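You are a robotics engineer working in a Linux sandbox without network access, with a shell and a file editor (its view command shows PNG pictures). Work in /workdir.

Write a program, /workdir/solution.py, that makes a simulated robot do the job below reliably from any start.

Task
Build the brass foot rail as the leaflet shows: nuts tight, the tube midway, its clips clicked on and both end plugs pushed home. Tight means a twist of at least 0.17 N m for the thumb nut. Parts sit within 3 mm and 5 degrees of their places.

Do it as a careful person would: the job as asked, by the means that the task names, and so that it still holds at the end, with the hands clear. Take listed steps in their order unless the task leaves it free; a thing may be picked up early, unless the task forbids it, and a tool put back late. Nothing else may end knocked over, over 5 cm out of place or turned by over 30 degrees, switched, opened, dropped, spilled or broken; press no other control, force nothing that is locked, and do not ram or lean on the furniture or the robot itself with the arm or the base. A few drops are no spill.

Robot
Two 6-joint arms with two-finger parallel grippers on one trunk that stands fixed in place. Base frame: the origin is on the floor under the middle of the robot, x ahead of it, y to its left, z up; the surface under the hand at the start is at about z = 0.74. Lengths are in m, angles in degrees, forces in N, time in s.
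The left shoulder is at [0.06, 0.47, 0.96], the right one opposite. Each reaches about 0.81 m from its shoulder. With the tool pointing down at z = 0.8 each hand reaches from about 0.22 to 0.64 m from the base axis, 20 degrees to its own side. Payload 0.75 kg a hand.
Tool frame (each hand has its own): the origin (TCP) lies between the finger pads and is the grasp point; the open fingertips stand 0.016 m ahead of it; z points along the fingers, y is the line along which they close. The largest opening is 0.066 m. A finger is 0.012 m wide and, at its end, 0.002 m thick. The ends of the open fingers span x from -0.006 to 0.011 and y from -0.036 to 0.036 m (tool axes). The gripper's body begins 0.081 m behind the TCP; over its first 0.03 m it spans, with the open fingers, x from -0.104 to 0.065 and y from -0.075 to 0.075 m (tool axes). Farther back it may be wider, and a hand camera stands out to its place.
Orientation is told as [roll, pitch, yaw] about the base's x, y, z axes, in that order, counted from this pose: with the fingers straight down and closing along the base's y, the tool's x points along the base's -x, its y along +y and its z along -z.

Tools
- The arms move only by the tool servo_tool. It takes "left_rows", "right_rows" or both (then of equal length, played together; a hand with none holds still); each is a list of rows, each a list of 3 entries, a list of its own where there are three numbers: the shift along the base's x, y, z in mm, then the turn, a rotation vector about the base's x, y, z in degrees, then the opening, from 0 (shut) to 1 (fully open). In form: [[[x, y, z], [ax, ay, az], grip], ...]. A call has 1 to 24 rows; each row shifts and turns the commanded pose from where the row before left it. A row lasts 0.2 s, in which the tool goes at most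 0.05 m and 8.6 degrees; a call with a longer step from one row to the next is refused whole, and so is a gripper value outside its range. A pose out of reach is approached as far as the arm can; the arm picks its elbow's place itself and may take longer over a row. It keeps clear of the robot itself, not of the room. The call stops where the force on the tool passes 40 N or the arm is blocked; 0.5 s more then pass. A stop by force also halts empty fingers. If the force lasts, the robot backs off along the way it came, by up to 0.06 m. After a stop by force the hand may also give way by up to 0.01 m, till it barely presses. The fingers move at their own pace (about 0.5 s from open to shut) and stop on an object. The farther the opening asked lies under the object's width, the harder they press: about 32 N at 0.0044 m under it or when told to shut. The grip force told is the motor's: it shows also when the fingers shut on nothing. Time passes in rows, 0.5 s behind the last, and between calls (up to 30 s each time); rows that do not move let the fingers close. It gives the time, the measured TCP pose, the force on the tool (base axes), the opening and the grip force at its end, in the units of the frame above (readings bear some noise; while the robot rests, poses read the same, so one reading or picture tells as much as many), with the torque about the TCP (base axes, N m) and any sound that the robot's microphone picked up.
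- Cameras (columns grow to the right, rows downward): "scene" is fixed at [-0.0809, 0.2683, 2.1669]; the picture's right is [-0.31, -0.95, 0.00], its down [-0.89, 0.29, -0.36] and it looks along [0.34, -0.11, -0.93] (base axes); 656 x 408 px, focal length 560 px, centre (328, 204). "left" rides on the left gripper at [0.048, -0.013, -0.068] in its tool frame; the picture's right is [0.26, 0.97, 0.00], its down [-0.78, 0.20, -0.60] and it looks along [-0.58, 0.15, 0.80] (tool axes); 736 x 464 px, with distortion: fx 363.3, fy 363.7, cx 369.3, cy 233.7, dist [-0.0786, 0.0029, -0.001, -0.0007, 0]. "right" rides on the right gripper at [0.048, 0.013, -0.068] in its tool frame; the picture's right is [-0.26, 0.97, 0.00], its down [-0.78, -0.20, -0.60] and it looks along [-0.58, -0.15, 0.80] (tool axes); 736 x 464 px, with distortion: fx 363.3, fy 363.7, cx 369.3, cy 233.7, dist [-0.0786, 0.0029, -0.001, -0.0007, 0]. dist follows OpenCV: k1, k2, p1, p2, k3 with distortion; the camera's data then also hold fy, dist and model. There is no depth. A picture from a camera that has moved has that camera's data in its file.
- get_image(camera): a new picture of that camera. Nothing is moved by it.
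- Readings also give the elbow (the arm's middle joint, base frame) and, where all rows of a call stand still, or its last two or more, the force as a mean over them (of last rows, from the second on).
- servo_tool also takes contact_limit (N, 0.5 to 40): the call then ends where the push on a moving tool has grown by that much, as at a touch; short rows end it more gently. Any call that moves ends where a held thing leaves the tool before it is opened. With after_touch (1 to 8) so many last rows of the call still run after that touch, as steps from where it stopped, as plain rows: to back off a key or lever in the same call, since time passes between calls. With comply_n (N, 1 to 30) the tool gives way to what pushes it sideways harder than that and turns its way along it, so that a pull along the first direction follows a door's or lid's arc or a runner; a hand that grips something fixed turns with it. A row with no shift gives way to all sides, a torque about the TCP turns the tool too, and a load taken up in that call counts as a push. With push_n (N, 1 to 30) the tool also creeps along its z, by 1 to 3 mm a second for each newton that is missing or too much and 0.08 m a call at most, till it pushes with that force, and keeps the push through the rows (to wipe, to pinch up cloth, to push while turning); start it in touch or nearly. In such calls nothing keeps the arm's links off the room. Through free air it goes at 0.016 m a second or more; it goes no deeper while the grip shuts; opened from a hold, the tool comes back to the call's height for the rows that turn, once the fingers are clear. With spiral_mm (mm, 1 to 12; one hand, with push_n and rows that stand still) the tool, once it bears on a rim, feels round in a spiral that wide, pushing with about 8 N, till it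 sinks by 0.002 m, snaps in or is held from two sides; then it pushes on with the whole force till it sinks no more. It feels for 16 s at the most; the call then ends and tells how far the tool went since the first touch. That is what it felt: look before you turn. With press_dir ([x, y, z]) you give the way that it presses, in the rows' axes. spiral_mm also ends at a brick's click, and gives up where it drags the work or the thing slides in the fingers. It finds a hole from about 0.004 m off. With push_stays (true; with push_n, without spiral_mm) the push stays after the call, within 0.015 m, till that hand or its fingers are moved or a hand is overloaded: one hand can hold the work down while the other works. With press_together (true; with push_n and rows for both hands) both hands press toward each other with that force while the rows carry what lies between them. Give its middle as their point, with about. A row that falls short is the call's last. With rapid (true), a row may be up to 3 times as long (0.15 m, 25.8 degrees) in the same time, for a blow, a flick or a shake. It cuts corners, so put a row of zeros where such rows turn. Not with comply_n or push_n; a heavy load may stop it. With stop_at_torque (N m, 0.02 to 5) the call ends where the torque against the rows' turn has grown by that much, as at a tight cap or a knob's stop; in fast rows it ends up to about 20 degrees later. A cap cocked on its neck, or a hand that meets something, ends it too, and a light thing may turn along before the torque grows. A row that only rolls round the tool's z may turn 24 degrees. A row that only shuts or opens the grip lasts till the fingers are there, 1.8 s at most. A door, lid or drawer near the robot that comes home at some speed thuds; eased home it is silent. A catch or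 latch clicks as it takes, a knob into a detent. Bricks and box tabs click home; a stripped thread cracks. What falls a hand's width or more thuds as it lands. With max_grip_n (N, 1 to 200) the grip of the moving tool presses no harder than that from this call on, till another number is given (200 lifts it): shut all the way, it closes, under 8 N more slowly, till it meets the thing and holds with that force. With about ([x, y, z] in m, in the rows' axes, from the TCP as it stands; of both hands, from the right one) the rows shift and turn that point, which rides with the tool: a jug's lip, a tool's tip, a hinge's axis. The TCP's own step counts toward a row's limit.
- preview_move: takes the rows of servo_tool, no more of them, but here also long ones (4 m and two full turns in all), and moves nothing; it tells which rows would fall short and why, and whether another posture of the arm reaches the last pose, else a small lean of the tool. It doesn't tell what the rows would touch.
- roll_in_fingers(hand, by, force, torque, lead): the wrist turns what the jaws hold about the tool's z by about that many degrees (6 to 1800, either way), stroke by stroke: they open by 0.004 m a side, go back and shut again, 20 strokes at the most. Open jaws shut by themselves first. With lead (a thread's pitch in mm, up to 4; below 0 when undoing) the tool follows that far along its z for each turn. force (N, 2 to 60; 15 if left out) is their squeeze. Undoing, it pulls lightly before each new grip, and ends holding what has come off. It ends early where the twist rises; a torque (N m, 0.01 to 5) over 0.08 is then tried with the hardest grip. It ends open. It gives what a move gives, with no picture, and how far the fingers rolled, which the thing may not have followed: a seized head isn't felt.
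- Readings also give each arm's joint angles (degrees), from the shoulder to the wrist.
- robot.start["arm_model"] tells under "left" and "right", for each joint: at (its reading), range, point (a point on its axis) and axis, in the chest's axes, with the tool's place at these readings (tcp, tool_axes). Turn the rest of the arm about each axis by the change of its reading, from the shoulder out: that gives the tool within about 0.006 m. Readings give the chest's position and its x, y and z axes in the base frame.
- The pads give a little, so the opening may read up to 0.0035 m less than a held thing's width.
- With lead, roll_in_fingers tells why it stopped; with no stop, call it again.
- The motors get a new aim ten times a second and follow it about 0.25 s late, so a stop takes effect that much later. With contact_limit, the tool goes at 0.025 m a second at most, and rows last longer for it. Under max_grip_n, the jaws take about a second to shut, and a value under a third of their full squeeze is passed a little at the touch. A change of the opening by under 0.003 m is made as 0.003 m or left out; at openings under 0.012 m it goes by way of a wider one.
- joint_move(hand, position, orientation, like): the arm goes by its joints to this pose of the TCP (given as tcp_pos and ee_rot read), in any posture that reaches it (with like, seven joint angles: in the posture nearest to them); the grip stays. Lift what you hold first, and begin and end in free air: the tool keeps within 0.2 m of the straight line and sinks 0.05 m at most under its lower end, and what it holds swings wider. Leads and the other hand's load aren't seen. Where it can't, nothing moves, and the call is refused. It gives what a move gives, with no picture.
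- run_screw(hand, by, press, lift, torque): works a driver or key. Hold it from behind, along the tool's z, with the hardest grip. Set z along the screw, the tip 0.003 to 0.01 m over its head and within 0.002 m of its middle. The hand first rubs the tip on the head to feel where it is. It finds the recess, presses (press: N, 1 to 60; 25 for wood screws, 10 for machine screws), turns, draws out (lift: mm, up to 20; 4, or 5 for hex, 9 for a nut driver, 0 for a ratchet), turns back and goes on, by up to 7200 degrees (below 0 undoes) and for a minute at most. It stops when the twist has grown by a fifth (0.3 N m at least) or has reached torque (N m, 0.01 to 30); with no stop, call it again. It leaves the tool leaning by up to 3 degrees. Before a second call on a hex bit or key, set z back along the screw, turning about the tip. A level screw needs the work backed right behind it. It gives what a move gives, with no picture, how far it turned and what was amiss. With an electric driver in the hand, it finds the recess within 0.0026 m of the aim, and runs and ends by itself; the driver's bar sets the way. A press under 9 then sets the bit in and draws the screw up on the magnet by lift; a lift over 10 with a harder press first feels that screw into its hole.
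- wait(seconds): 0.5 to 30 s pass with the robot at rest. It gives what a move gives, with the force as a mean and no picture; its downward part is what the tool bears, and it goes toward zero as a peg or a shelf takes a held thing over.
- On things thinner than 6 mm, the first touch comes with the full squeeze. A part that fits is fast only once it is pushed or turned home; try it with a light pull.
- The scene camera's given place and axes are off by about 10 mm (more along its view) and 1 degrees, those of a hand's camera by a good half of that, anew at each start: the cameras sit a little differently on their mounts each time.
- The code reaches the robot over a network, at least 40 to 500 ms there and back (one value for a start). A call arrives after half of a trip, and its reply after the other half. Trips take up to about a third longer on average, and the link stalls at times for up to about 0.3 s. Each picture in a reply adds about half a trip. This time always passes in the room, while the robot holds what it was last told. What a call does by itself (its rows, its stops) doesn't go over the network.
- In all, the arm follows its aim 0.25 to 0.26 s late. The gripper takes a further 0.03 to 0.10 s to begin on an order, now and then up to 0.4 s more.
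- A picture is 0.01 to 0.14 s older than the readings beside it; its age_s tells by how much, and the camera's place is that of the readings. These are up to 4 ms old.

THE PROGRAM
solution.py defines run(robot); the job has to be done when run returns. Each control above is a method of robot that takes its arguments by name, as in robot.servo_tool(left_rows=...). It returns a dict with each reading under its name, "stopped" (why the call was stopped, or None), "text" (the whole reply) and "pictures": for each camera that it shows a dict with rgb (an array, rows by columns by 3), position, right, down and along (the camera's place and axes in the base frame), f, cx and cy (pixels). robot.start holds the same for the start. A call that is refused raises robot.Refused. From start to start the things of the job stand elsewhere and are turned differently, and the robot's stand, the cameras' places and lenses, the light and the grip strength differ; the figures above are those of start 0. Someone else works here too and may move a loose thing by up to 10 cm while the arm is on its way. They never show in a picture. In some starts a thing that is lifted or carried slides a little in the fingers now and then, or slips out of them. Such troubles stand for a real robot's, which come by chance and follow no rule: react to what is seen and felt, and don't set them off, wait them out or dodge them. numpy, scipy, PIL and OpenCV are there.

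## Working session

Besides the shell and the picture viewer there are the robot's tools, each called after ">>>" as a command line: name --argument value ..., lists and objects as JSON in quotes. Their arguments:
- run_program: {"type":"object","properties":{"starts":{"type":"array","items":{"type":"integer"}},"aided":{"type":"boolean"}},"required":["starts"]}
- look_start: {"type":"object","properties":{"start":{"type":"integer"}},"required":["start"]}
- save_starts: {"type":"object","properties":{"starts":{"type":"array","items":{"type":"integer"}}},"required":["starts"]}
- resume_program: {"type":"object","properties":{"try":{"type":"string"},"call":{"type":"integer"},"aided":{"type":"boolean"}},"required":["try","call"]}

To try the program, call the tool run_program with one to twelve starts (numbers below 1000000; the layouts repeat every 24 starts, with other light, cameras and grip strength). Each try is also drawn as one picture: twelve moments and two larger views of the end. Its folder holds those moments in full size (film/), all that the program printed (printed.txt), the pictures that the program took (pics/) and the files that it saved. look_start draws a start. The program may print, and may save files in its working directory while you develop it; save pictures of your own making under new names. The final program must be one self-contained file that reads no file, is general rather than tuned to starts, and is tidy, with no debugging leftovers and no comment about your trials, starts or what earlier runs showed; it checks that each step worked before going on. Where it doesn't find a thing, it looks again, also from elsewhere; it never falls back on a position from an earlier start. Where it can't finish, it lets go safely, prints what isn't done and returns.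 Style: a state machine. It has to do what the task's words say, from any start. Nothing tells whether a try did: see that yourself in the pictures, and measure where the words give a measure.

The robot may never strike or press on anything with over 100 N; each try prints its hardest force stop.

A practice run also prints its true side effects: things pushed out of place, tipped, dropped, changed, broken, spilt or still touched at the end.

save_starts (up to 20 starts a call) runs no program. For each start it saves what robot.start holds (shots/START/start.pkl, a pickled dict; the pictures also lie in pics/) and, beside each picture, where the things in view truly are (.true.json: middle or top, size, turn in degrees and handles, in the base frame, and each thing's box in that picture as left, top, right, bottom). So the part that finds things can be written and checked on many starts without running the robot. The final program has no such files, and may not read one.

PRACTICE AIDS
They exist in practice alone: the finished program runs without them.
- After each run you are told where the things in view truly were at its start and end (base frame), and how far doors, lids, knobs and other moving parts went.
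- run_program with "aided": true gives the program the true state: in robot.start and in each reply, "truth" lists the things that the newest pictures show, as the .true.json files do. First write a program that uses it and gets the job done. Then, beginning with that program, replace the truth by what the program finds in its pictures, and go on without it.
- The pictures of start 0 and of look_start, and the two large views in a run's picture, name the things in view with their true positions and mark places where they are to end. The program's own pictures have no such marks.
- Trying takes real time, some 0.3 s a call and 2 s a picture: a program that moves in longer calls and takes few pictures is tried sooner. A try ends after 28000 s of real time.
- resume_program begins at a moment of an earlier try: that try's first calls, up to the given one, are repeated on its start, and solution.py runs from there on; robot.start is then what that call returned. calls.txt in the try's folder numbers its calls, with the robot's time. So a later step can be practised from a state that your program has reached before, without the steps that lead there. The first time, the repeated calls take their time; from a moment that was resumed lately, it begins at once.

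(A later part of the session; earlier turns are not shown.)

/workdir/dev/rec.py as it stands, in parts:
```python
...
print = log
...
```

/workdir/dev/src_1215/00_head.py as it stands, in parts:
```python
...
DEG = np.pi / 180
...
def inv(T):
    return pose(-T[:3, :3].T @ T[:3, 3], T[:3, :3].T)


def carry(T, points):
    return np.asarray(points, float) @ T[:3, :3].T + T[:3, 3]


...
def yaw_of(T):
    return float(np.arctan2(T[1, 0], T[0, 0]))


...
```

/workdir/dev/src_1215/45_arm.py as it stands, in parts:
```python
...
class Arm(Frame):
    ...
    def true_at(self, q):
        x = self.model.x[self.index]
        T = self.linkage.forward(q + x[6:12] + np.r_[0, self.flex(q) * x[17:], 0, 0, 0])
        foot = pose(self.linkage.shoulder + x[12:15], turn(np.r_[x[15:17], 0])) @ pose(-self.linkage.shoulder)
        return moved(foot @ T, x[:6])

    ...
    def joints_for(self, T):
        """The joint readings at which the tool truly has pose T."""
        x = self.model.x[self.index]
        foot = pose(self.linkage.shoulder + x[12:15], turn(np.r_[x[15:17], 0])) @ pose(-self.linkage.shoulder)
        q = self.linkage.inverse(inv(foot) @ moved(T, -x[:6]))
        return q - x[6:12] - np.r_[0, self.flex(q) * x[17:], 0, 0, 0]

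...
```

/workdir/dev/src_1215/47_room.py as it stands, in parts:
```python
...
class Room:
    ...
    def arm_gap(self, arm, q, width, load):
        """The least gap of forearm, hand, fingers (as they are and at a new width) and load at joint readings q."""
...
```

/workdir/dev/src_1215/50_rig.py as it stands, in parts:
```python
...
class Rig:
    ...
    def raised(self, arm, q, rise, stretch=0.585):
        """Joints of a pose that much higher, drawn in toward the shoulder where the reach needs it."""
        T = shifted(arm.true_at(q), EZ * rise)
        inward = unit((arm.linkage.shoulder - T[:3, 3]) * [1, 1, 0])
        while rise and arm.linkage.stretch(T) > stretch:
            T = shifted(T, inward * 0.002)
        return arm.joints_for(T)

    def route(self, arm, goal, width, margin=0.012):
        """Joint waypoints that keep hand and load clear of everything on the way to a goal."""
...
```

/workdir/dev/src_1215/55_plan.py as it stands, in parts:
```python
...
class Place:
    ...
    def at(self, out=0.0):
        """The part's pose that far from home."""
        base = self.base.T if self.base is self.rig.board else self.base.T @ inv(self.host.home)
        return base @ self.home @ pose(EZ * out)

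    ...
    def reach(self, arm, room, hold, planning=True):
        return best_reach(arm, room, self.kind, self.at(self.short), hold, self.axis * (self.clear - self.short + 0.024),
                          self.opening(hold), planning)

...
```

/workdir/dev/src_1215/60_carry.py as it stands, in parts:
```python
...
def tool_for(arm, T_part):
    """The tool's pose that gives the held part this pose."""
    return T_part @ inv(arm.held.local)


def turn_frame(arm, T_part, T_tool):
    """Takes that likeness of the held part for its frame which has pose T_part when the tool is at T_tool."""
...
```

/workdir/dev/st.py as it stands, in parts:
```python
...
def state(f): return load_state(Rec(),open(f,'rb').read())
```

```bash
cd /workdir && sed -n 50,75p src/12_kit.py; sed -n 1,200p src/60_carry.py; ls runs/037_start119/state_5*.pkl; cat dev/lib.py | head -60
```

```text
    return Shape([(loft(sections), BLACK)], exact_above=-17)


def leaflet_shape():
    """The leaning leaflet; the hands also keep out of the room behind it, where its prop stands."""
    shape = Shape([(loft([[(x, 96, 0), (x, -37, 265), (x, -38, 265), (x, 95, 0)] for x in (-210, 210)]), PAPER)], step=5.01)
    shape.solids = [(np.array([0, -z / 4, z + 5]) * MM, np.array([210, 96 - z / 4, 5]) * MM, None) for z in range(0, 265, 10)]
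    shape.low[1] = -0.096
    return shape


def tube_rests_shape():
    return Shape([(box((s * 125, s * 155), (-32, 32), (0, 22)), OAK) for s in BOTH], step=5.01)


def trunk_shape():
    """The slab that carries the arms, from the chest."""
    return Shape([(box((-300, 184), (-640, 640), (-260, -121)), BLACK)], step=100)


SHAPES = {"board": board_shape(), "block": block_shape(), "bracket": bracket_shape(), "nut": nut_shape(),
          "tube": tube_shape(), "clip": clip_shape(), "plug": plug_shape(), "leaflet": leaflet_shape(),
          "tube rests": tube_rests_shape(), "trunk": trunk_shape(), "finger+": finger_shape(1), "finger-": finger_shape(-1)}
KIT = {"block": 2, "bracket": 2, "nut": 4, "tube": 1, "clip": 2, "plug": 2}
ROUND = ("nut", "plug")
WEIGHT = {"block": 0.9, "bracket": 2.8, "nut": 0.3, "tube": 3.6, "clip": 0.7, "plug": 2.4}


# ---------------------------------------------------------------- picking up, putting down and fitting

def approach(rig, arm, part, T, opening):
    """Brings the hand before a loose part and looks again; gives the motion by which the part lies otherwise than thought."""
    before, rig.last_seen = part.T, part.p
    park(rig, rig.other(arm))
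    for view in (backed(T, 0.055), view_of(rig, arm, *part.p[:2], 0.2, 0, part.p[2])):
        if view is not None:
            rig.travel({arm: view}, opening)
            part.stir(4, 5)
            share = observe(rig, rig.picture(arm), part).get(part, 0)
            log('  approach', part.kind, arm.name, round(share, 2), gap(before, part.T) / U)
            if share > 0.3:
                break
    else:
        part.sure = False
        raise Trouble(f"the {part.kind} is not where it was")
    motion = part.T @ inv(before)
    if strain(arm, motion @ T, planning=False) + crowding(rig.room(part), [motion @ T], opening, -0.5 * MM, -4 * MM) == np.inf:
        raise Trouble(f"the hand has no room at the {part.kind}")
    if arm.adrift or norm(gap(arm.T, backed(motion @ T, 0.055))[:3]) > 0.02:
        rig.travel({arm: backed(motion @ T, 0.055)})
    return motion


def grasp(rig, leg):
    arm, hold, part = leg.arm, leg.hold, leg.part
    T = approach(rig, arm, part, leg.grasp, hold.opening) @ leg.grasp
    rig.glide(arm, backed(T, 0.022))
    rig.settle({arm: backed(T, 0.022)}, (1.5, 1.5, 2.5), tries=3, most=5 * MM)
    rig.glide(arm, shifted(T, EZ * 0.5 * MM))
    rig.settle({arm: shifted(T, EZ * 0.5 * MM)}, (1, 1, 1), tries=4, most=3.5 * MM)
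    log('  at', gap(T, arm.T) / U)
    rig.set_grip(0, arm)
    log('  width', arm.width, gap(T, arm.T) / U)
    if hold.rough and arm.width > 0.009:
        hold.width = arm.width + 0.0015
    if abs(arm.width + 0.0015 - hold.width) > min(0.005, hold.width / 2):
        rig.set_grip(hold.opening, arm)
        rig.glide(arm, backed(arm.T, 0.055), push=0 * EZ)
        rig.lose(part)
        raise Trouble(f"the fingers missed the {part.kind}")
    local = inv(T) @ part.T
    local[[0, 2], 3] = (inv(arm.T) @ part.T)[[0, 2], 3]
    part.put(local, [0.6, 0.3, 0.6, 0.5, 0.7, 0.5], arm)
    arm.held, arm.hold, arm.weight, part.merit = part, hold, WEIGHT[part.kind], 0.55
    rig.glide(arm, arm.true_at(rig.raised(arm, arm.q, 0.045, max(0.585, arm.linkage.stretch(arm.T)))), rest=2)
    if not hold.rough:
        check_hold(rig, arm)


def see_hold(rig, picture, references=()):
    """Measures how the part sits in the fingers, and how the hand stands to some fitted things; tells whether it could.

    That the part has slid a little, or far, is believed only where it explains the picture clearly better.
    """
    arm, model = picture.camera.parent, rig.model
    part, x, P, trials = arm.held, model.x, model.P, []
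    before = part.local
    for slide, sink, tip, doubt in ((0.15, 0, 0.2, 0), (1.5, 1.5, 3, 0.1), (2.5, 6, 10, 0.15)):
        model.x, model.P = x.copy(), P.copy()
        part.loosen([slide, slide / 5, slide, tip / 4, tip, tip / 4])
        part.loosen_along(arm.T[2, :3] * [1, 0, 1] * sink)
        share = rig.measure(picture, [part, *references], 0.25)[part]
        log('    trial', slide, round(share, 2), gap(before, part.local) / U)
        if not trials or part.shape.distance(carry(inv(part.local), [PAD]))[0] < 3 * MM:
            trials.append((share - doubt, share, model.x, model.P))
        if sink and max(trial[0] for trial in trials) > 0.75 * part.merit:
            break
    _, share, model.x, model.P = max(trials, key=lambda trial: trial[0])
    log('  hold', part.kind, round(share, 2), gap(before, part.local) / U, 'width', arm.width)
    part.share = share
    if share > 0.27:
        arm.hold.tool, part.merit = inv(part.local), max(share, 0.45)
    return share > 0.27


def check_hold(rig, arm, references=()):
    if not see_hold(rig, rig.picture(arm), references):
        raise Trouble(f"the {arm.held.kind} can't be made out in the fingers")


def tool_for(arm, T_part):
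    """The tool's pose that gives the held part this pose."""
    return T_part @ inv(arm.held.local)


def turn_frame(arm, T_part, T_tool):
    """Takes that likeness of the held part for its frame which has pose T_part when the tool is at T_tool."""
    part = arm.held
    if T_tool is None:
        raise Trouble(f"the {part.kind} is not held so that it can be set in place")
    part.base = part.base @ min(likenesses(part.kind), key=lambda like: norm(gap(T_tool @ part.local @ like, T_part)[3:]))
    arm.hold.tool = inv(part.local)


def release(rig, arm, opening):
    """Opens the fingers and draws the hand back from its part."""
    rig.last_seen, arm.held, arm.weight = arm.held.p, None, 0.0
    rig.set_grip(opening, arm)
    rig.glide(arm, backed(arm.T, 0.055), rest=2)


def put_down(rig, arm, rest):
    """Sets the held part down. One that is left to tip over, or may have turned in a rough grip, has to be looked for."""
    part = arm.held
    turn_frame(arm, rest, best_reach(arm, rig.room(), part.kind, rest, arm.hold, planning=False)[1])
    rig.travel({arm: shifted(tool_for(arm, rest), EZ * 0.03)})
    picture = rig.picture(arm)
    if see_hold(rig, picture):
        observe(rig, picture)
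    else:
        rig.dropped.add(part.kind)
    if rig.room().gap_to(footprint(part, rest), table=False) < 2 * MM:
        raise Trouble(f"the spot for the {part.kind} is not free")
    rig.glide(arm, shifted(tool_for(arm, rest), EZ * 0.008))
    arm.weight = 0.0
    rig.glide(arm, tool_for(arm, rest), push=-1.5 * EZ, speed=0.15)
    log('  put down', gap(rest, part.T) / U)
    part.merit = 0.3
    part.lay(pose((*part.p[:2], rest[2, 3]), turn(EZ * yaw_of(part.T @ inv(rest))) @ rest[:3, :3]), 3, 3)
    release(rig, arm, arm.hold.opening)
    if 0.5 < rest[2, 2] < 0.99 or arm.hold.rough and rest[2, 2] > -0.99:
        rig.lose(part)


def put_aside(rig, arm):
    """Sets a held part down on a free spot, upright if that can be done."""
    part, room = arm.held, rig.room()
    for margin, tip in [(0.025, UPRIGHT), (0.01, UPRIGHT)] + [(0.029, tip) for tip in LEANS[part.kind] + TIPS[part.kind]]:
        legs = (Leg(best_reach(arm, room, part.kind, rest, arm.hold, planning=False)[0], part, arm, arm.hold, rest=rest)
                for rest in resting_places(rig, part, [room], margin, arm, arm, tip))
        for leg in cheapest(itertools.islice((leg for leg in legs if leg.cost < np.inf), 40)):
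            return put_down(rig, arm, leg.rest)
    raise Trouble(f"there is no spot for the {part.kind}")


def let_go(rig):
    """Lowers what the hands hold onto whatever is below, opens them and draws them back."""
    arms = [arm for arm in rig.arms if arm.held is not None]
    part, room = arms[0].held, rig.room()
    points = carry(part.T, part.shape.hull)
    fall = next(d for d in np.arange(0, 1, 2 * MM) if room.gap_to(points - EZ * d) < MM
                or min(room.arm_gap(arm, arm.joints_for(shifted(arm.T, -EZ * d)), arm.width, None) for arm in arms) < MM)
    rig.glide_all({arm: shifted(arm.T, -EZ * fall) for arm in arms}, speed=0.2, may_stop=True)
    rig.lose(part)
    rig.set_grip(arms[0].hold.opening, *arms)
    rig.glide_all({arm: backed(arm.T, 0.055) for arm in arms})


def draw_nearer(rig, drag):
    arm, part = drag.arm, drag.part
    hole = carry(part.T, drag.hole)
    shift = carry(approach(rig, arm, part, drag.poses[0], 0), hole) - hole
    poses = [shifted(T, shift) for T in drag.poses]
    rig.glide(arm, shifted(poses[0], EZ * 0.006))
    rig.settle({arm: shifted(poses[0], EZ * 0.006)}, (0.8, 0.8, 1.5), FINGERTIP.mean(0))
    rig.glide(arm, poses[0], push=-2 * EZ, speed=0.15)
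    log('  hooked', gap(poses[0], arm.T) / U)
    rig.play(rig.lines({arm: poses[1:]}, pushes={arm: -2.5 * EZ}, rest=1), 0.12)
    log('  drawn', gap(poses[-1], arm.T) / U)
    part.lay(shifted(drag.end, shift), 8, 10)
    rig.last_seen = part.p
    rig.dropped.add(part.kind)
    rig.glide(arm, shifted(arm.T, EZ * 0.012), rest=0)
    rig.glide(arm, backed(arm.T, 0.06), rest=2)
    observe(rig, rig.picture(arm))


def line_up(rig, arm, place, out):
    """Holds the part that far before its place, and looks at both."""
    T = tool_for(arm, place.at(out))
    if strain(arm, T, planning=False) == np.inf:
        raise Trouble(f"the {place.kind} has turned too far in the fingers")
    (rig.glide(arm, T, rest=2) if norm(arm.p - T[:3, 3]) < 0.025 else rig.travel({arm: T}))
    if place.kind == "plug":
        place.host.part.loosen([1.5, 0, 0, 0, 0, 0])
    check_hold(rig, arm, rig.fitted_near(place.at()[:3, 3]))


def fit(rig, arm, place):
    """Threads the held part onto its studs or into its seat and lets it go there."""
    part = arm.held
    turn_frame(arm, place.at(), place.reach(arm, rig.room(), arm.hold, planning=False)[1])
    line_up(rig, arm, place, place.clear + 0.024)
    entered = max(place.clear - 0.008, place.short)
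    push, play = (0 * EZ, 2 * MM) if place.kind == "plug" else (-EZ, 3 * MM)
    slack, veer = 0.6 + 0.9 * np.abs(place.axis), np.zeros(3)
    for x, y in ((0, 0), (0, 0), (0, 1), (0, -1), (1, 0), (-1, 0), (1, 1), (-1, -1), (1, -1), (-1, 1)):
        line_up(rig, arm, place, place.clear + 0.007)

        def tool_at(out):
            return tool_for(arm, place.at(out) @ pose(np.array([x, y, 0]) * 1.1 * MM - veer))

        rig.settle({arm: tool_at(place.clear + 0.003)}, slack, part.local[:3, 3])
        log('  settled', gap(place.at(), part.T) / U)
        rig.glide(arm, tool_at(entered), push=push, speed=0.15, rest=2)
        log('  entered', gap(place.at(), part.T) / U)
runs/037_start119/state_509.pkl
runs/037_start119/state_521.pkl
runs/037_start119/state_540.pkl
runs/037_start119/state_55.pkl
runs/037_start119/state_596.pkl
import glob,pickle,sys,time
for _f in sorted(glob.glob('/workdir/src/*.py')): exec(compile(open(_f).read(),_f,'exec'))
np.set_printoptions(suppress=True,linewidth=200,precision=2)
def campose(d): return pose(d['position'],Rotation.from_matrix(np.c_[d['right'],d['down'],d['along']]).as_matrix())
def draw(pic,outlines,sc=2,crop=None,rot=True):
    im=cv2.resize(pic.rgb[:,:,::-1].astype(np.uint8),None,fx=sc,fy=sc,interpolation=cv2.INTER_CUBIC)
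    P=[]
    for o in outlines:
        if o.picture is not pic: continue
        px=o.now(); P.append(px)
        tr=getattr(o,'trust',o.weight)/o.weight
        for p,t in zip(px,tr):
            c=(0,255,0) if t>.5 else (0,0,255)
            cv2.circle(im,tuple(np.round(((p+.5)*sc-.5)*16).astype(int)),int(16*(.6 if sc<3 else 1)),c,-1,cv2.LINE_AA,4)
    if crop and P:
        P=np.vstack(P); c=((P.min(0)+P.max(0))/2*sc).astype(int)
        x=int(np.clip(c[0]-crop[0]//2,0,im.shape[1]-crop[0])); y=int(np.clip(c[1]-crop[1]//2,0,im.shape[0]-crop[1]))
        im=im[y:y+crop[1],x:x+crop[0]]
    return cv2.rotate(im,cv2.ROTATE_180) if rot else im
def grid(ims,cols,f='/workdir/v/a.png'):
    ims=list(ims)
    while len(ims)%cols: ims.append(np.zeros_like(ims[0]))
    cv2.imwrite(f,np.vstack([np.hstack(ims[i:i+cols]) for i in range(0,len(ims),cols)]))
def colours(pic):
    g=np.stack(np.meshgrid(np.arange(4,pic.width,12),np.arange(4,pic.height,12)),-1).reshape(-1,2)
    T=pic.camera.T; d,s,_=cast([],T[:3,3],pic.rays(g)@T[:3,:3].T); pic.sort_colours(g[s==TABLE])
KIND={'oak block':'block','rail bracket':'bracket','brass tube':'tube','end plug':'plug','thumb nut':'nut','saddle clip':'clip'}
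def truepose(t):
    k=KIND[t['name']]
    return flat_pose(t['centre'][0],t['centre'][1],t['foot_top_z'][0],t['yaw']*DEG+(np.pi/2 if k=='tube' else 0))

def toolpose(r,h): return pose(r[h+'_tcp_pos'],Rotation.from_euler('xyz',r[h+'_ee_rot'],degrees=True).as_matrix()@TOOL_DOWN)
def loadrec(d):
    out=[]; f=open(d+'/rec.pkl','rb')
    while True:
        try: out.append(pickle.load(f))
        except (EOFError,pickle.UnpicklingError): return out
def withrgb(d,n,c,p):
    import os
    return {**p,'rgb':cv2.imread(f'{d}/pics/{n:03d}_{c}.png')[:,:,::-1]}
def loadrec(d):
    import os
    out=[]; f=open(d+'/rec.pkl','rb'); files={c:sorted(glob.glob(f'{d}/pics/*_{c}.png'),key=lambda s:int(os.path.basename(s).split('_')[0])) for c in ('left','right','scene')}; k={c:0 for c in files}
    while True:
        try: e=pickle.load(f)
        except (EOFError,pickle.UnpicklingError): return out
        for c,p in e[2].get('pictures',{}).items():
            p['file']=files[c][k[c]] if k[c]<len(files[c]) else None; k[c]+=1
        out.append(e)
def withrgb(p): return {**p,'rgb':cv2.imread(p['file'])[:,:,::-1]}
```

```bash
cd /workdir && cat dev/why.py | head -30; cat dev/aided.py | head -60; grep -n "hull" src/10_shapes.py
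```

```text
# why.py start: last 'fetch' state of run -> loose parts of the kind, grasps
exec(open('/workdir/dev/st.py').read())
import re
def laststate(d,what='fetch'):
    n=[int(re.search(r'call (\d+)',l).group(1)) for l in open(d+'/log.txt').read().split('SKIP')[0].splitlines() if l.startswith('== '+what)]
    n=n[-2]
    return state(f'{d}/state_{n}.pkl')
if __name__=='__main__':
  for s in sys.argv[2:]:
    job,st=laststate(f'runs/{sys.argv[1]}_start{s}'); rig=job.rig; kind=job.place.kind if job.place.kind!='tube' else 'nut'
    for q in [q for q in rig.obstacles if q.kind==kind]: rig.obstacles.remove(q); rig.parts.append(q)
    print('---',s,kind,'board',rig.board.p.round(3))
    for p in rig.loose(kind):
        g=grasps_of(rig,p,rig.room(p))
        print('  ',(p.p*1e3).round(),p.T[:3,2],'merit %.2f'%p.merit,sorted((round(Room([b]).gap_to(carry(p.T,p.shape.hull),False)*1e3),b.kind) for b in rig.parts+rig.obstacles if b is not p)[:2],len(g),[(l.arm.name[0],l.hold.lean,round(l.hold.width*1e3),round(l.cost,1)) for l in g[:4]])
    if kind==job.place.kind: print('   takers',[(a.name[0],sum(job.place.reach(a,rig.room(),h)[0]<np.inf for h in holds_for(kind))) for a in rig.arms], 'loose',[(p.kind,*(p.p[:2]*1e3).round()) for p in rig.loose() if norm(p.p-job.place.at()[:3,3])<.1])


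import time, pickle, zlib, base64, io
U = np.repeat([MM, DEG], 3)
KIND={'oak block':'block','rail bracket':'bracket','brass tube':'tube','end plug':'plug','thumb nut':'nut','saddle clip':'clip'}
def truth_near(rig,kind,p,r=.03):
    return [(t['centre'],t['yaw'],t.get('tilt'),t['foot_top_z']) for t in (rig.robot.truth or ()) if KIND.get(t['name'])==kind and np.hypot(t['centre'][0]-p[0],t['centre'][1]-p[1])<r]
class _P(pickle.Pickler):
    def persistent_id(s,o):
        if isinstance(o,type) and o.__name__ in ('Job','Rig','Arm','Frame','Part','Model','Place','Hold','Linkage','Lag','Leg'): return ('C',o.__name__)
        if isinstance(o,Shape): return ('S',[k for k,v in SHAPES.items() if v is o][0])
        if isinstance(o,Rec): return ('R',0)
def save_state(job,state):
    rig=job.rig; rig.reply={k:v for k,v in rig.reply.items() if k not in ('pictures','truth')}
    b=io.BytesIO(); _P(b).dump((job,state,rig.robot.n)); open(f'state_{rig.robot.n}.pkl','wb').write(zlib.compress(b.getvalue()))
def load_state(robot,blob):
    class L(pickle.Unpickler):
        def persistent_load(s,i): return {'C':globals(),'S':SHAPES,'R':[robot]}[i[0]][i[1]]
    job,state,robot.n=L(io.BytesIO(zlib.decompress(blob))).load(); return job,state
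CAP=2900
def drive(job,state,until=lambda job,state:False):
    t0=job.rig.reply['clock']
    while state and not until(job,state) and job.rig.reply['clock']<t0+CAP:
        if state!='choose':
            save_state(job,state); log(f'== {state} {job.place.kind+str(job.places.index(job.place)) if job.place in job.places else ""} call {job.rig.robot.n} clock {job.rig.reply["clock"]:.0f} cpu {time.process_time():.0f} n {len(job.rig.model.x)}')
        state=job.step(state)
    if state: save_state(job,state); log('== end at',state,'call',job.rig.robot.n)
    return state
def begin(robot):
    return load_state(robot,base64.b85decode(STATE)) if 'STATE' in globals() else (Job(robot),'find_board')
def run(robot):
    job,state=begin(robot); drive(job,state); job.report()
90:        self.hull = thin_out(np.r_[self.corners, self.points], 5 * MM)
```

```bash
cd /workdir && export OMP_NUM_THREADS=1 && cat dev/st.py; cat > dev/t60.py <<'E'
exec(open('/workdir/dev/st.py').read())
job,st=state('runs/037_start119/state_55.pkl'); rig=job.rig; arm=rig.left; place=job.place; part=arm.held
lf=[b for b in rig.obstacles if b.kind=='leaflet'][0]; print('leaflet',lf.p,yaw_of(lf.T)/DEG, carry(lf.T,[[-.21,.096,0],[.21,.096,0],[-.21,-.096,0],[.21,-.096,0]]).round(3))
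turn_frame(arm, place.at(), place.reach(arm, rig.room(), arm.hold, planning=False)[1])
T=tool_for(arm,place.at(place.clear+.024)); goal=arm.joints_for(T)
room=rig.room(); load=carry(inv(arm.T)@part.T,part.shape.hull); width=arm.width
ends=[room.arm_gap(arm,q,width,load) for q in (arm.q,goal)]; print(ends)
for rise in (0,.03,.06,.1,.14,.19):
    way=[arm.q,rig.raised(arm,arm.q,rise),rig.raised(arm,goal,rise),goal]
    print(rise,[[round(room.arm_gap(arm,q,width,load)*1e3) for q in np.linspace(a,b,2+int(np.abs(b-a)@[30,30,20,12,12,6]))] for a,b in zip(way,way[1:])])
print([arm.true_at(q)[:3,3] for q in rig.route(arm,goal,width)])
E
python3 dev/t60.py
```

```text
exec(open('/workdir/dev/lib.py').read())
exec(open('/workdir/dev/aided.py').read())
def log(*a): print(*a)
class Rec:
    truth=None
    class Refused(Exception): pass
def state(f): return load_state(Rec(),open(f,'rb').read())
leaflet [0.82 0.14 0.74] 127.81176612612995 [[ 0.88 -0.08  0.73]
 [ 0.62  0.25  0.73]
 [ 1.03  0.04  0.75]
 [ 0.77  0.37  0.74]]
[np.float64(-0.004891425056226475), 0.015]
0 [[-5, -5], [-5, -5, -5, -5, -4, -5, -4, -5, -5, -5, -5, -5, -5, -5, -5, -5, -5, -5, -5, -8, -11, -11, -12, -11, -12, -11, -10, -7, -3, 3, 10, 15, 15, 15, 15, 15, 15, 15, 15, 15, 15, 15, 15, 15, 15, 15, 15, 15, 15, 15, 15, 15, 15, 15, 15], [15, 15]]
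0.03 [[-5, -5, -5, -5, -5], [-5, -5, -5, -5, -4, -4, -4, -5, -5, -5, -5, -5, -5, -4, -5, -5, -5, -5, -5, -10, -10, -9, -9, -6, -3, -2, 4, 10, 15, 15, 15, 15, 15, 15, 15, 15, 15, 15, 15, 15, 15, 15, 15, 15, 15, 15, 15, 15, 15, 15, 15, 15, 15], [15, 15, 15, 15]]
0.06 [[-5, -5, -5, -5, -5, -5, -5, -5, -5], [-5, -5, -5, -5, -5, -4, -4, -5, -5, -5, -5, -5, -4, -4, -5, -5, -5, -4, -5, -4, -3, 1, 3, 5, 8, 13, 15, 15, 15, 15, 15, 15, 15, 15, 15, 15, 15, 15, 15, 15, 15, 15, 15, 15, 15, 15, 15, 15, 15, 15, 15, 15], [15, 15, 15, 15, 15, 15, 15]]
0.1 [[-5, -5, -4, -5, -5, -5, -5, -5, -5, -5, -5, -5, -5, -5], [-5, -5, -5, -5, -5, -4, -4, -5, -5, -5, -5, -4, -5, -4, 0, 3, 9, 7, 10, 13, 15, 15, 15, 15, 15, 15, 15, 15, 15, 15, 15, 15, 15, 15, 15, 15, 15, 15, 15, 15, 15, 15, 15, 15, 15, 15, 15, 15, 15, 15], [15, 15, 15, 15, 15, 15, 15, 15, 15, 15]]
0.14 [[-5, -4, -4, -5, -5, -5, -4, -4, -5, -5, -5, -5, -5, -5, -5, -5, -5, -5, -5], [-5, -5, -5, -5, -4, -5, -4, -4, -5, -5, -3, -1, 8, 15, 15, 15, 15, 15, 15, 15, 15, 15, 15, 15, 15, 15, 15, 15, 15, 15, 15, 15, 15, 15, 15, 15, 15, 15, 15, 15, 15, 15, 15, 15, 15, 15, 15], [15, 15, 15, 15, 15, 15, 15, 15, 15, 15, 15, 15, 15]]
0.19 [[-5, -4, -4, -4, -5, -5, -5, -5, -5, -5, -5, -5, -5, -4, -5, -5, -5, -4, -4, -5, -5, -3, -5, -5, -5], [-5, -5, -5, -5, -4, -5, -4, -3, 2, 10, 15, 15, 15, 15, 15, 15, 15, 15, 15, 15, 15, 15, 15, 15, 15, 15, 15, 15, 15, 15, 15, 15, 15, 15, 15, 15, 15, 15, 15, 15, 15, 15, 15], [15, 15, 15, 15, 15, 15, 15, 15, 15, 15, 15, 15, 15, 15, 15, 15, 15, 15]]
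[array([0.66, 0.4 , 0.8 ]), array([ 0.51, -0.02,  0.84]), array([ 0.51, -0.02,  0.84])]
```

```bash
cd /workdir && cat src/52_survey.py src/35_find.py
```

```text
# ---------------------------------------------------------------- surveying the table

# Turns, in degrees, by which a part may lie tipped over, and those from which it falls back upright.
UPRIGHT = (0, 0, 0)
TIPS = {"block": [(90, 0, 0)], "bracket": [(79.4, 0, 0), (0, 135, 0), (180, 0, 0)], "nut": [(90, 0, 0)],
        "clip": [(0, 90, 0), (90, 0, 0), (180, 0, 0)], "plug": [(83, 0, 0), (180, 0, 0)]}
LEANS = {"block": [(50, 0, 0)], "bracket": [(30, 0, 0), (0, 40, 0)], "nut": [(42, 0, 0)], "clip": [(40, 0, 0)], "plug": []}


def view_of(rig, arm, x, y, distance, swing=0.0, z=TABLE_Z):
    """The tool's pose from which the hand's camera looks at a point, turned aside by swing degrees."""
    target, room, options = np.array([x, y, z]), rig.room(), []
    bearing = np.arctan2(*(target - arm.linkage.shoulder)[1::-1]) + arm.side * swing * DEG
    for lean in range(20, -41, -10):
        R = turn(EZ * bearing) @ TOOL_DOWN @ turn(EY * lean * DEG)
        T = pose(target - R @ (unit(arm.mount[:3, :3] @ [0, -0.25, 1]) * distance + arm.mount[:3, 3]), R)
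        if min(room.body_gap(T), room.finger_gap(T, arm.OPENING)) > 0.015:
            options.append((strain(arm, T) + ((lean - 20) / 40) ** 2, T))
    cost, T = min(options, key=lambda option: option[0], default=(np.inf, None))
    return T if cost < np.inf else None


def calibrate_cameras(rig):
    """Measures, by the open fingers, how each camera sits on its hand."""
    waiting = list(rig.arms)
    for x, y, swing, least in ((0.42, 0.42, 0, 0.6), (0.52, 0.38, 40, 0.6), (0.42, 0.34, -30, 0.55), (0.45, 0.45, 15, 0.4)):
        rig.travel({arm: view_of(rig, arm, x, arm.side * y, 0.35, swing) for arm in waiting}, Arm.OPENING)
        for arm in list(waiting):
            arm.camera.put(arm.mount, arm.MOUNT_SPREAD, arm)
            shares = rig.measure(rig.picture(arm), arm.fingers, 0)
            log('fingers', arm.name, np.round(list(shares.values()), 2), rig.model.x[arm.camera.index] / U)
            if np.mean(list(shares.values())) > least:
                waiting.remove(arm)
        if not waiting:
            return
    raise Trouble("a hand's camera does not show its fingers")


def unseen(rig):
    return [kind for kind in ("board", "tube", "leaflet") if all(body.kind != kind for body in rig.parts + rig.obstacles)]


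def find_from_above(rig, kinds):
    """Finds big things in the scene camera's picture."""
    picture = rig.picture()
    colours = picture.material * np.float32(1 / 255)
    robot = cv2.morphologyEx(((colours[STEEL] > 0.5) & (colours[PAPER] < 0.3)).astype(np.float32), cv2.MORPH_OPEN, patch(9))
    table = cv2.dilate(Expected(picture, []).bare, patch(11)) * (1 - robot)
    reach = 0.25 * picture.focal[0] / norm(picture.camera.p - [0.5, 0, TABLE_Z])
    looks = {"board": (0.52, 0, colours[WALNUT] * (1 - colours[STEEL]), table, [0.1, 0.02, 0.02]),
             "tube": (0.42, 0.012, colours[BRASS], table, [6, 0.2, 0]),
             "leaflet": (0.75, 0, cv2.morphologyEx(colours[PAPER], cv2.MORPH_CLOSE, patch(15)), 1 - robot, [2, 1, 1])}
    found = {}
    for kind in kinds:
        x, rise, evidence, seen, spread = looks[kind]
        rest = lying(kind, rise=rise)
        pixel = picture.project(carry(inv(picture.camera.T), [carry(rest, SHAPES[kind].middle) + EX * x]))[0]
        score, T = match_shape(picture, SHAPES[kind], rest, np.arange(45, 136, 3) * DEG, pixel, reach, evidence, seen)
        if score > 0.5:
            found[kind] = Part(rig.model, kind)
            found[kind].put(T, [60, 60, *spread, 4])
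            (rig.obstacles if kind == "leaflet" else rig.parts).append(found[kind])
    if "board" in found:
        rig.board = found["board"]
    shares = rig.measure(picture, list({rig.board, *found.values()} - {None}), 0.1)
    log('from above', [(p.kind, round(v, 2)) for p, v in shares.items()])


def check_parts(rig, picture, spared=None):
    """Measures the loose parts in a hand's picture and forgets those that are gone; gives the shares of their edges found."""
    arm = picture.camera.parent
    expected = Expected(picture, rig.in_sight(arm))
    shown = [part for part in rig.loose() if expected.in_view(part.shape, part.T) > 0.3]
    shares = rig.measure(picture, [rig.board] + [body for body in rig.obstacles if body.kind == "leaflet"] + shown, 0.25)
    expected = Expected(picture, rig.in_sight(arm))
    for part in shown:
        in_view = expected.in_view(part.shape, part.T)
        part.merit = min(part.merit + in_view * (shares[part] - 0.4), 0.6)
        part.sure = part.sure or part.merit > 0.2 and part.stands_on_table
        gone = in_view > 0.7 and expected.presence(part) + shares[part] < (0.4 if part.kind == "nut" else 0.8)
        if gone:
            shares[part] = 0.0
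        if (gone or part.merit < 0) and part is not spared:
            log('  gone', part.kind, part.p, round(shares[part], 2), expected.presence(part))
            rig.forget(part)
    return shares


def strange_patches(rig, picture):
    """For each patch in a hand's picture that no known thing explains, the likely (score, kind, pose) of a part there."""
    expected, lost = Expected(picture, rig.in_sight(picture.camera.parent)), fallen(rig)
    tips = [(kind, tip) for kind in TIPS for tip in [UPRIGHT] + TIPS[kind] * (kind in lost)]

    def likely(score, kind, T):
        score, in_view = score + 0.1 * (kind in missing(rig)), expected.in_view(SHAPES[kind], T)
        return score > (0.5 if kind in lost else 0.6) and in_view > 0.4 and score + in_view > 1.2

    for options in sightings(picture, expected, tips, "nut" in lost):
        if any(likely(*option) for option in options):
            yield options if options[0][1] == "nut" else [option for option in options if likely(*option)][:3]


def observe(rig, picture, spared=None):
    """Checks the known parts in a hand's picture and adds new ones; gives the known ones' shares."""
    shares = check_parts(rig, picture, spared)
    for options in strange_patches(rig, picture):
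        options = [(0.3 * score, kind, T) for score, kind, T in options
                   if can_lie(rig, kind, T) and all(norm(carry(T, SHAPES[kind].middle) - spot) > 0.02 for spot in rig.phantoms)]
        part = adopt(rig, [picture], options, 0.4)
        if part is not None:
            wanted = sum(other.kind == part.kind and other.sure for other in rig.parts) <= KIT[part.kind]
            part.sure = part.merit > 0.2 and part.stands_on_table
            if not (part.sure or wanted):
                rig.forget(part)
    return shares


def can_lie(rig, kind, T):
    """Whether a part at pose T would be borne by something, and lie in nothing else."""
    shape, room = SHAPES[kind], Room([body for body in rig.parts if body.sure])
    core = np.concatenate([np.linspace(middle - half / 2, middle + half / 2, 5) for middle, half, _ in shape.solids])
    return room.gap_to(carry(T, core), False) > -MM and rig.room().gap_to(carry(T, shape.hull)) < 6 * MM


def adopt(rig, pictures, options, least):
    """Adds and gives the part, of some (credit, kind, pose), that the pictures' edges bear out best, if well enough."""
    model, trials = rig.model, []
    model.spare.append(model.grow(6))
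    x, P = model.x, model.P

    def add(kind, T):
        model.x, model.P = x.copy(), P.copy()
        part = Part(model, kind)
        rig.parts.append(part)
        part.lay(T, 8, 8)
        bodies = rig.in_sight(pictures[0].camera.parent)
        shares = model.fit([(picture, part) for picture in pictures], bodies)
        if len(pictures) > 1:
            counts = np.array([len(Outline(picture, part, bodies, 4).points) for picture in pictures]) + 1
            if len(options) > 1: log('    option', kind, T[:3, 3] * 1e3, T[:3, 2], np.array(shares), counts, '->', part.p * 1e3, part.T[:3, 2])
            shares = [np.average(shares + [0.2], weights=np.r_[counts, counts.max() / 2])]
        part.merit = shares[0] - 0.4
        return part

    for credit, kind, T in options:
        part = add(kind, T)
        trials += [(part.merit + credit, kind, T)] * bool(part.merit + 0.4 > least)
        rig.forget(part)
    model.x, model.P = x, P
    part = add(*max(trials, key=lambda trial: trial[0])[1:]) if trials else None
    if part: log('  new', part.kind, len(pictures), round(part.merit + .4, 2), carry(part.T, part.shape.middle) * 1e3, part.T[:3, 2], truth_near(rig, part.kind, part.p, .06))
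    return part


def close_views(rig, spot):
    """Up to three (arm, tool pose) from which a camera sees a spot from near by, each from another side."""
    options, chosen = [], []
    for arm, swing, distance in itertools.product(rig.arms, range(-150, 151, 30), (0.17, 0.23)):
        T = view_of(rig, arm, *spot[:2], distance, swing, spot[2])
        if T is not None:
            eye = (T @ arm.mount)[:3, 3]
            if cast(rig.parts + rig.obstacles, eye, unit(spot - eye)[None])[0][0] > norm(spot - eye) - 0.012:
                options.append((strain(arm, T) + 12 * distance, arm, T, spot - eye))

    def cost(option):
        return option[0] + sum(5 * np.exp(-angle_between(option[3], other[3]) / 0.35) + 0.3 * (option[1] is not other[1])
                               for other in chosen)

    while options and len(chosen) < 3:
        chosen.append(options.pop(int(np.argmin([cost(option) for option in options]))))
    return sorted((option[1:3] for option in chosen), key=lambda view: view[0].side)


def examine(rig, kind, T, seats):
    """Looks from several sides at where a part seemed to lie, and adds it if one pose explains all the pictures."""
    shape, pictures = SHAPES[kind], []
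    spot = carry(T, shape.middle)
    props = [body for body in rig.parts + rig.obstacles if body.kind not in ("leaflet", "trunk")
             and (body.is_loose or body.kind not in ("tube", "clip", "plug"))]
    poses = [T]
    for arm, view in close_views(rig, spot):
        rig.travel({arm: view, rig.other(arm): park_pose(rig.other(arm))}, Arm.OPENING)
        picture = rig.picture(arm)
        check_parts(rig, picture)
        for _, other, T in itertools.chain(*strange_patches(rig, picture)):
            if other == kind and norm(carry(T, shape.middle) - spot) < 0.035 + shape.radius:
                poses += propped(picture, props, shape, T)
        picture.camera, T = Frame(rig.model), picture.camera.T
        picture.camera.put(T, [0.7] * 3 + [0.1] * 3)
        pictures.append(picture)
    options = [(0.03, kind, T) for other, T in seats if other == kind and norm(T[:3, 3] - spot) < 0.035 + shape.radius]
    for T in poses:
        if can_lie(rig, kind, T) and all(apart(kind, T, option[2]) > 5 * MM for option in options):
            options.append((0.03 * (T[2, 2] > 0.9999), kind, T))
    log('  examine', kind, spot * 1e3, len(pictures), 'pictures', len(options), 'options', truth_near(rig, kind, spot, .07))
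    if not pictures or adopt(rig, pictures, options[:60], 0.42) is None:
        rig.phantoms.append(spot)
    rig.model.spare += [picture.camera.index for picture in pictures]


def clear_doubts(rig, seats):
    """Examines the parts that aren't sure, the likeliest first, for as long as their kind is missing."""
    doubtful = sorted((part for part in rig.loose() if not part.sure), key=lambda part: -part.merit)
    guesses = [(part.kind, part.T) for part in doubtful]
    for part in doubtful:
        rig.forget(part)
    for kind, T in guesses:
        if kind in missing(rig):
            examine(rig, kind, T, seats)


def look_from(rig, views):
    """Observes the table by each arm that can take its view, given as (x, y, distance, swing)."""
    poses = {arm: view_of(rig, arm, *view) for arm, view in views.items()}
    poses = {arm: T for arm, T in poses.items() if T is not None}
    if poses:
        rig.travel({arm: poses.get(arm, park_pose(arm)) for arm in rig.arms}, Arm.OPENING)
    for arm in poses:
        observe(rig, rig.picture(arm))


def survey(rig):
    """Looks over the board and both sides of the table, which also shows how the arms truly stand."""
    x, y = rig.board.p[:2]
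    for ahead, aside, distance, swing in ((0, 0.13, 0.35, 0), (0, 0.22, 0.28, -50), (0, 0.2, 0.28, 75), (-0.2, 0.14, 0.35, -20)):
        look_from(rig, {arm: (x + ahead, y + arm.side * aside, distance, swing) for arm in rig.arms})
    for x, y, swing in ((0.38, 0.43, 0), (0.58, 0.4, 40)):
        look_from(rig, {arm: (x, arm.side * y, 0.35, swing) for arm in rig.arms})


def missing(rig):
    return [kind for kind, count in KIT.items() if sum(part.kind == kind and part.sure for part in rig.parts) < count]


def fallen(rig):
    return rig.dropped.intersection(missing(rig))


def search(rig, offset, seats):
    """Looks round where a part was last seen, then all over the table, for as long as small parts are missing.

    The seats are the (kind, pose) of the empty places, into which a part may have dropped.
    """
    views, near, rig.phantoms = [], rig.last_seen, []
    if near is not None:
        arms = sorted(rig.arms, key=lambda arm: norm(near - arm.linkage.shoulder))
        views += [{arms[i]: (*near[:2], distance, swing + offset)}
                  for i, distance, swing in ((0, 0.3, 0), (0, 0.3, 60), (0, 0.3, -60), (1, 0.35, 0), (0, 0.2, 20))]
    for swing in (offset - 35, offset + 50):
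        views += [{arm: (x, arm.side * y, 0.29, swing) for arm in rig.arms}
                  for x, y in ((0.66, 0.32), (0.6, 0.52), (0.36, 0.52), (0.3, 0.28), (0.5, 0.3))]
        views += [{arm: (rig.board.p[0] + ahead, rig.board.p[1] + arm.side * 0.06, 0.27, swing)}
                  for arm in rig.arms for ahead in (-0.25, -0.1, 0.1)]
    clear_doubts(rig, seats)
    for view in views:
        if set(missing(rig)) <= {"tube"}:
            return
        log('search', missing(rig))
        look_from(rig, view)
        clear_doubts(rig, seats)
    rig.dropped.update(missing(rig))


def park_pose(arm):
    return pose((0.26, arm.side * 0.44, 1.04), turn(EZ * arm.side * 20 * DEG) @ TOOL_DOWN)


def park(rig, *arms):
    """Takes arms to their own sides of the table."""
    goals = {arm: park_pose(arm) for arm in arms if norm(arm.p - park_pose(arm)[:3, 3]) > 0.03}
    if goals:
        rig.travel(goals, rest=0)

# ---------------------------------------------------------------- finding parts

LEVELS = (0, BLOCK_Z, PLATE_Z)


def lying(kind, tip=(0, 0, 0), rise=0.0):
    """The pose of a part that lies on the table, tipped over by a turn given in degrees."""
    R = turn(np.array(tip) * DEG)
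    return pose((0, 0, TABLE_Z + rise - (SHAPES[kind].corners @ R.T)[:, 2].min()), R)


def silhouette(picture, shape, T, scale):
    """The mask of a shape at pose T, scaled, and the picture's pixel at the mask's corner."""
    pixels = picture.project(carry(inv(picture.camera.T) @ T, shape.triangles.reshape(-1, 3))).clip(-2000, 3000)
    corner = pixels.min(0) - 5 / scale
    mask = np.zeros(np.ceil((pixels.max(0) - corner) * scale + 6).astype(int)[::-1], np.uint8)
    corners = np.round((pixels - corner) * scale * 16).astype(np.int32).reshape(-1, 3, 2)
    a, b = corners[:, 1] - corners[:, 0], corners[:, 2] - corners[:, 0]
    for triangle in corners[a[:, 0] * b[:, 1] < a[:, 1] * b[:, 0]]:
        cv2.fillConvexPoly(mask, triangle, 1, cv2.LINE_8, 4)
    return mask, corner


def patch(size):
    return cv2.getStructuringElement(cv2.MORPH_ELLIPSE, (size, size))


def on_plane(picture, pixels, z):
    T = picture.camera.T
    rays = picture.rays(pixels) @ T[:3, :3].T
    return T[:3, 3] + rays * ((z - T[2, 3]) / np.minimum(rays[:, 2], -1e-3))[:, None]


def match_shape(picture, shape, rest, yaws, pixel, reach, evidence, seen):
    """The pose near a pixel at which the shape, lying as at rest, covers the evidence best."""
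    middle = carry(rest, shape.middle)
    spot = on_plane(picture, [pixel], middle[2])[0]
    distance = norm(spot - picture.camera.p)
    span = 2 * shape.radius * picture.focal[0] / distance
    if not 4 < span < 1200:
        return 0.0, rest
    scale = min(1.0, max(48, 24 * shape.radius / np.sort(shape.high - shape.low)[1]) / span)
    half = int((0.8 * span + reach) * scale) + 12
    corner = np.asarray(pixel) - half / scale
    warp = np.array([[scale, 0, -corner[0] * scale], [0, scale, -corner[1] * scale]])
    blur = max(1, int(1 / scale))
    evidence, seen = (cv2.warpAffine(cv2.blur(m, (blur, blur)), warp, (2 * half, 2 * half))
                      for m in (evidence * seen, seen))
    best = 0.0, rest
    for yaw in yaws:
        T = flat_pose(spot[0], spot[1], 0, yaw) @ shifted(rest, (-middle[0], -middle[1], 0))
        inner, origin = silhouette(picture, shape, T, scale)
        if max(inner.shape) >= 2 * half:
            continue
        border = (cv2.dilate(inner, np.ones((7, 7), np.uint8)) - inner).astype(np.float32)
        inner = cv2.blur(inner.astype(np.float32), (3, 3)) * inner
        inner = np.clip(2 * inner - 1, 0, 1)
        hit, known, spill = (cv2.matchTemplate(a, b, cv2.TM_CCORR)
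                             for a, b in ((evidence, inner), (seen, inner), (evidence, border)))
        score = hit / (0.75 * known + 0.25 * inner.sum() + spill * (0.6 * inner.sum() / border.sum() + 0.3))
        _, top, _, at = cv2.minMaxLoc(score)
        if top > best[0]:
            place = on_plane(picture, [pixel + corner + np.array(at) / scale - origin], middle[2])[0]
            best = top, shifted(T, place - spot)
    return best


class Expected:
    """What a picture should show by the present estimate, and where it shows the bare table or board."""

    CELL = 4

    def __init__(self, picture, bodies):
        self.picture = picture
        self.grid = picture.grid(self.CELL)
        T = picture.camera.T
        rays = picture.rays(self.grid) @ T[:3, :3].T
        depth, self.stuff, self.who = cast(bodies, T[:3, 3], rays)
        self.level = self.spread(T[2, 3] + rays[:, 2] * depth - TABLE_Z)
        self.bare = self.showing(TABLE, WALNUT)
        self.clear = cv2.erode(self.spread(~np.isin(self.stuff, (BLACK, PAPER))), patch(11))

    def spread(self, cells):
        picture = self.picture
        cells = cells.reshape(picture.height // self.CELL, -1).astype(np.float32)
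        return cv2.resize(cells, (picture.width, picture.height), interpolation=cv2.INTER_NEAREST)

    def showing(self, *materials):
        return cv2.erode(self.spread(np.isin(self.stuff, materials)), patch(11))

    def in_view(self, shape, T):
        """The share of a shape that is neither outside the picture nor behind the fingers or the leaflet."""
        pixels = self.picture.project(carry(inv(self.picture.camera.T) @ T, shape.hull))
        u, v = pixels[self.picture.inside(pixels, 3)].astype(int).T
        return self.clear[v, u].sum() / len(pixels)

    def presence(self, body):
        """The share of a body's pixels, those in deep shadow left out, that have its colour."""
        pixels = self.grid[(self.who == id(body)) & (self.stuff == body.shape.material)]
        lit = 1 - self.picture.shadow[tuple(pixels[:, ::-1].astype(int).T)]
        return self.picture.share(body.shape.material, pixels) @ lit / lit.sum() if lit.sum() > 5 else np.nan


def sightings(picture, expected, tips, on_parts):
    """For each patch of colour on the bare table or board (steel also on_parts), the (score, kind, pose) that may explain it."""
    colours = picture.material * np.float32(1 / 255)
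    found = []
    for materials in ((OAK, BRASS), (STEEL,)):
        ground = expected.showing(TABLE, WALNUT, OAK, BRASS) if on_parts and STEEL in materials else expected.bare
        seen = ground * (1 - 0.7 * picture.shadow * expected.spread(expected.stuff != WALNUT))
        mask = (colours[list(materials)].max(0) * ground > 0.5).astype(np.uint8)
        mask = cv2.morphologyEx(cv2.morphologyEx(mask, cv2.MORPH_CLOSE, patch(3)), cv2.MORPH_OPEN, patch(5))
        _, labels, stats, middles = cv2.connectedComponentsWithStats(mask)
        for label in range(1, len(stats)):
            (*_, width, height, area), middle = stats[label], middles[label]
            level = np.percentile(expected.level[labels == label], 20)
            rise = min(LEVELS, key=lambda z: abs(z - level))
            area *= (norm(on_plane(picture, [middle], TABLE_Z + rise + 0.015)[0] - picture.camera.p) / picture.focal[0]) ** 2
            options = []
            for kind, tip in tips:
                shape = SHAPES[kind]
                sides = np.sort(shape.high - shape.low)
                if shape.material in materials and 0.25 * sides[0] * sides[2] < area < 8 * sides[1] * sides[2]:
                    yaws = np.arange(0, 360 if any(tip) else 1 if kind in ROUND else 180, min(20, 0.7 / shape.radius))
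                    score, T = match_shape(picture, shape, lying(kind, tip, rise), yaws * DEG, middle, max(width, height) / 3,
                                           colours[shape.material], seen)
                    options.append((score - 0.03 * any(tip), kind, T))
            found.append(sorted(options, key=lambda option: -option[0]))
    return sorted(filter(None, found), key=lambda options: -options[0][0])


def let_down(props, shape, T):
    """The pose in which a shape comes to rest on the table and the props, when let down from over pose T."""
    middle = carry(T, shape.middle)
    steps = np.arange(-shape.radius, shape.radius, 3 * MM)
    spots = np.array([(x, y, 0) for x in steps for y in steps])
    under = shape.cast(carry(inv(T), middle - EZ * 2), unit(spots + EZ * 2) @ T[:3, :3])[0] - np.linalg.norm(spots + EZ * 2, axis=1)
    spots, under = spots[under < np.inf], under[under < np.inf]
    over = np.linalg.norm(spots - EZ * 2, axis=1) - cast(props, middle + EZ * 2, unit(spots - EZ * 2))[0]
    if np.ptp(over) < MM:
        return shifted(T, EZ * (over - under).max())
    rise, along_x, along_y = linprog([1, 0, 0], -np.c_[np.ones(len(spots)), spots[:, :2]], under - over,
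                                     bounds=[(None, None), (-0.6, 0.6), (-0.6, 0.6)]).x
    return pose(middle + EZ * rise, turn(np.arctan([along_y, -along_x, 0]))) @ pose(-middle) @ T


def propped(picture, props, shape, T):
    """Poses that look much like T in a picture, but in which a shape lies at another level or leans on the props."""
    middle = carry(T, shape.middle)
    ray = (picture.camera.p - middle) / (picture.camera.p - middle)[2]
    level = shifted(T, ray * (TABLE_Z - carry(T, shape.corners)[:, 2].min()))
    poses = [shifted(level, ray * rise) for rise in LEVELS]
    for rise in (0.01, 0.025, 0.04, 0.055, 0.075):
        rest = let_down(props, shape, shifted(level, ray * rise))
        away = carry(rest, shape.middle) - middle
        if norm(ray * away[2] - away) < 0.008:
            poses.append(shifted(rest, ray * away[2] - away))
    return poses


def turned_over(kind):
    return pose(EZ * SHAPES[kind].high[2], turn(EX * np.pi))


@functools.lru_cache
def likenesses(kind):
    """The turns that leave a part as it was."""
    flips = [np.eye(4), turned_over(kind)] if kind == "block" else [np.eye(4)]
    return [pose(R=turn(EZ * a * DEG)) @ flip for a in range(0, 360, 15 if kind in ROUND else 180) for flip in flips]


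def apart(kind, A, B):
    """How far a part at pose A is, at the most, from looking as it does at pose B."""
    points = SHAPES[kind].corners[::7]
    return min(np.linalg.norm(carry(A @ like, points) - carry(B, points), axis=1).max() for like in likenesses(kind))
```

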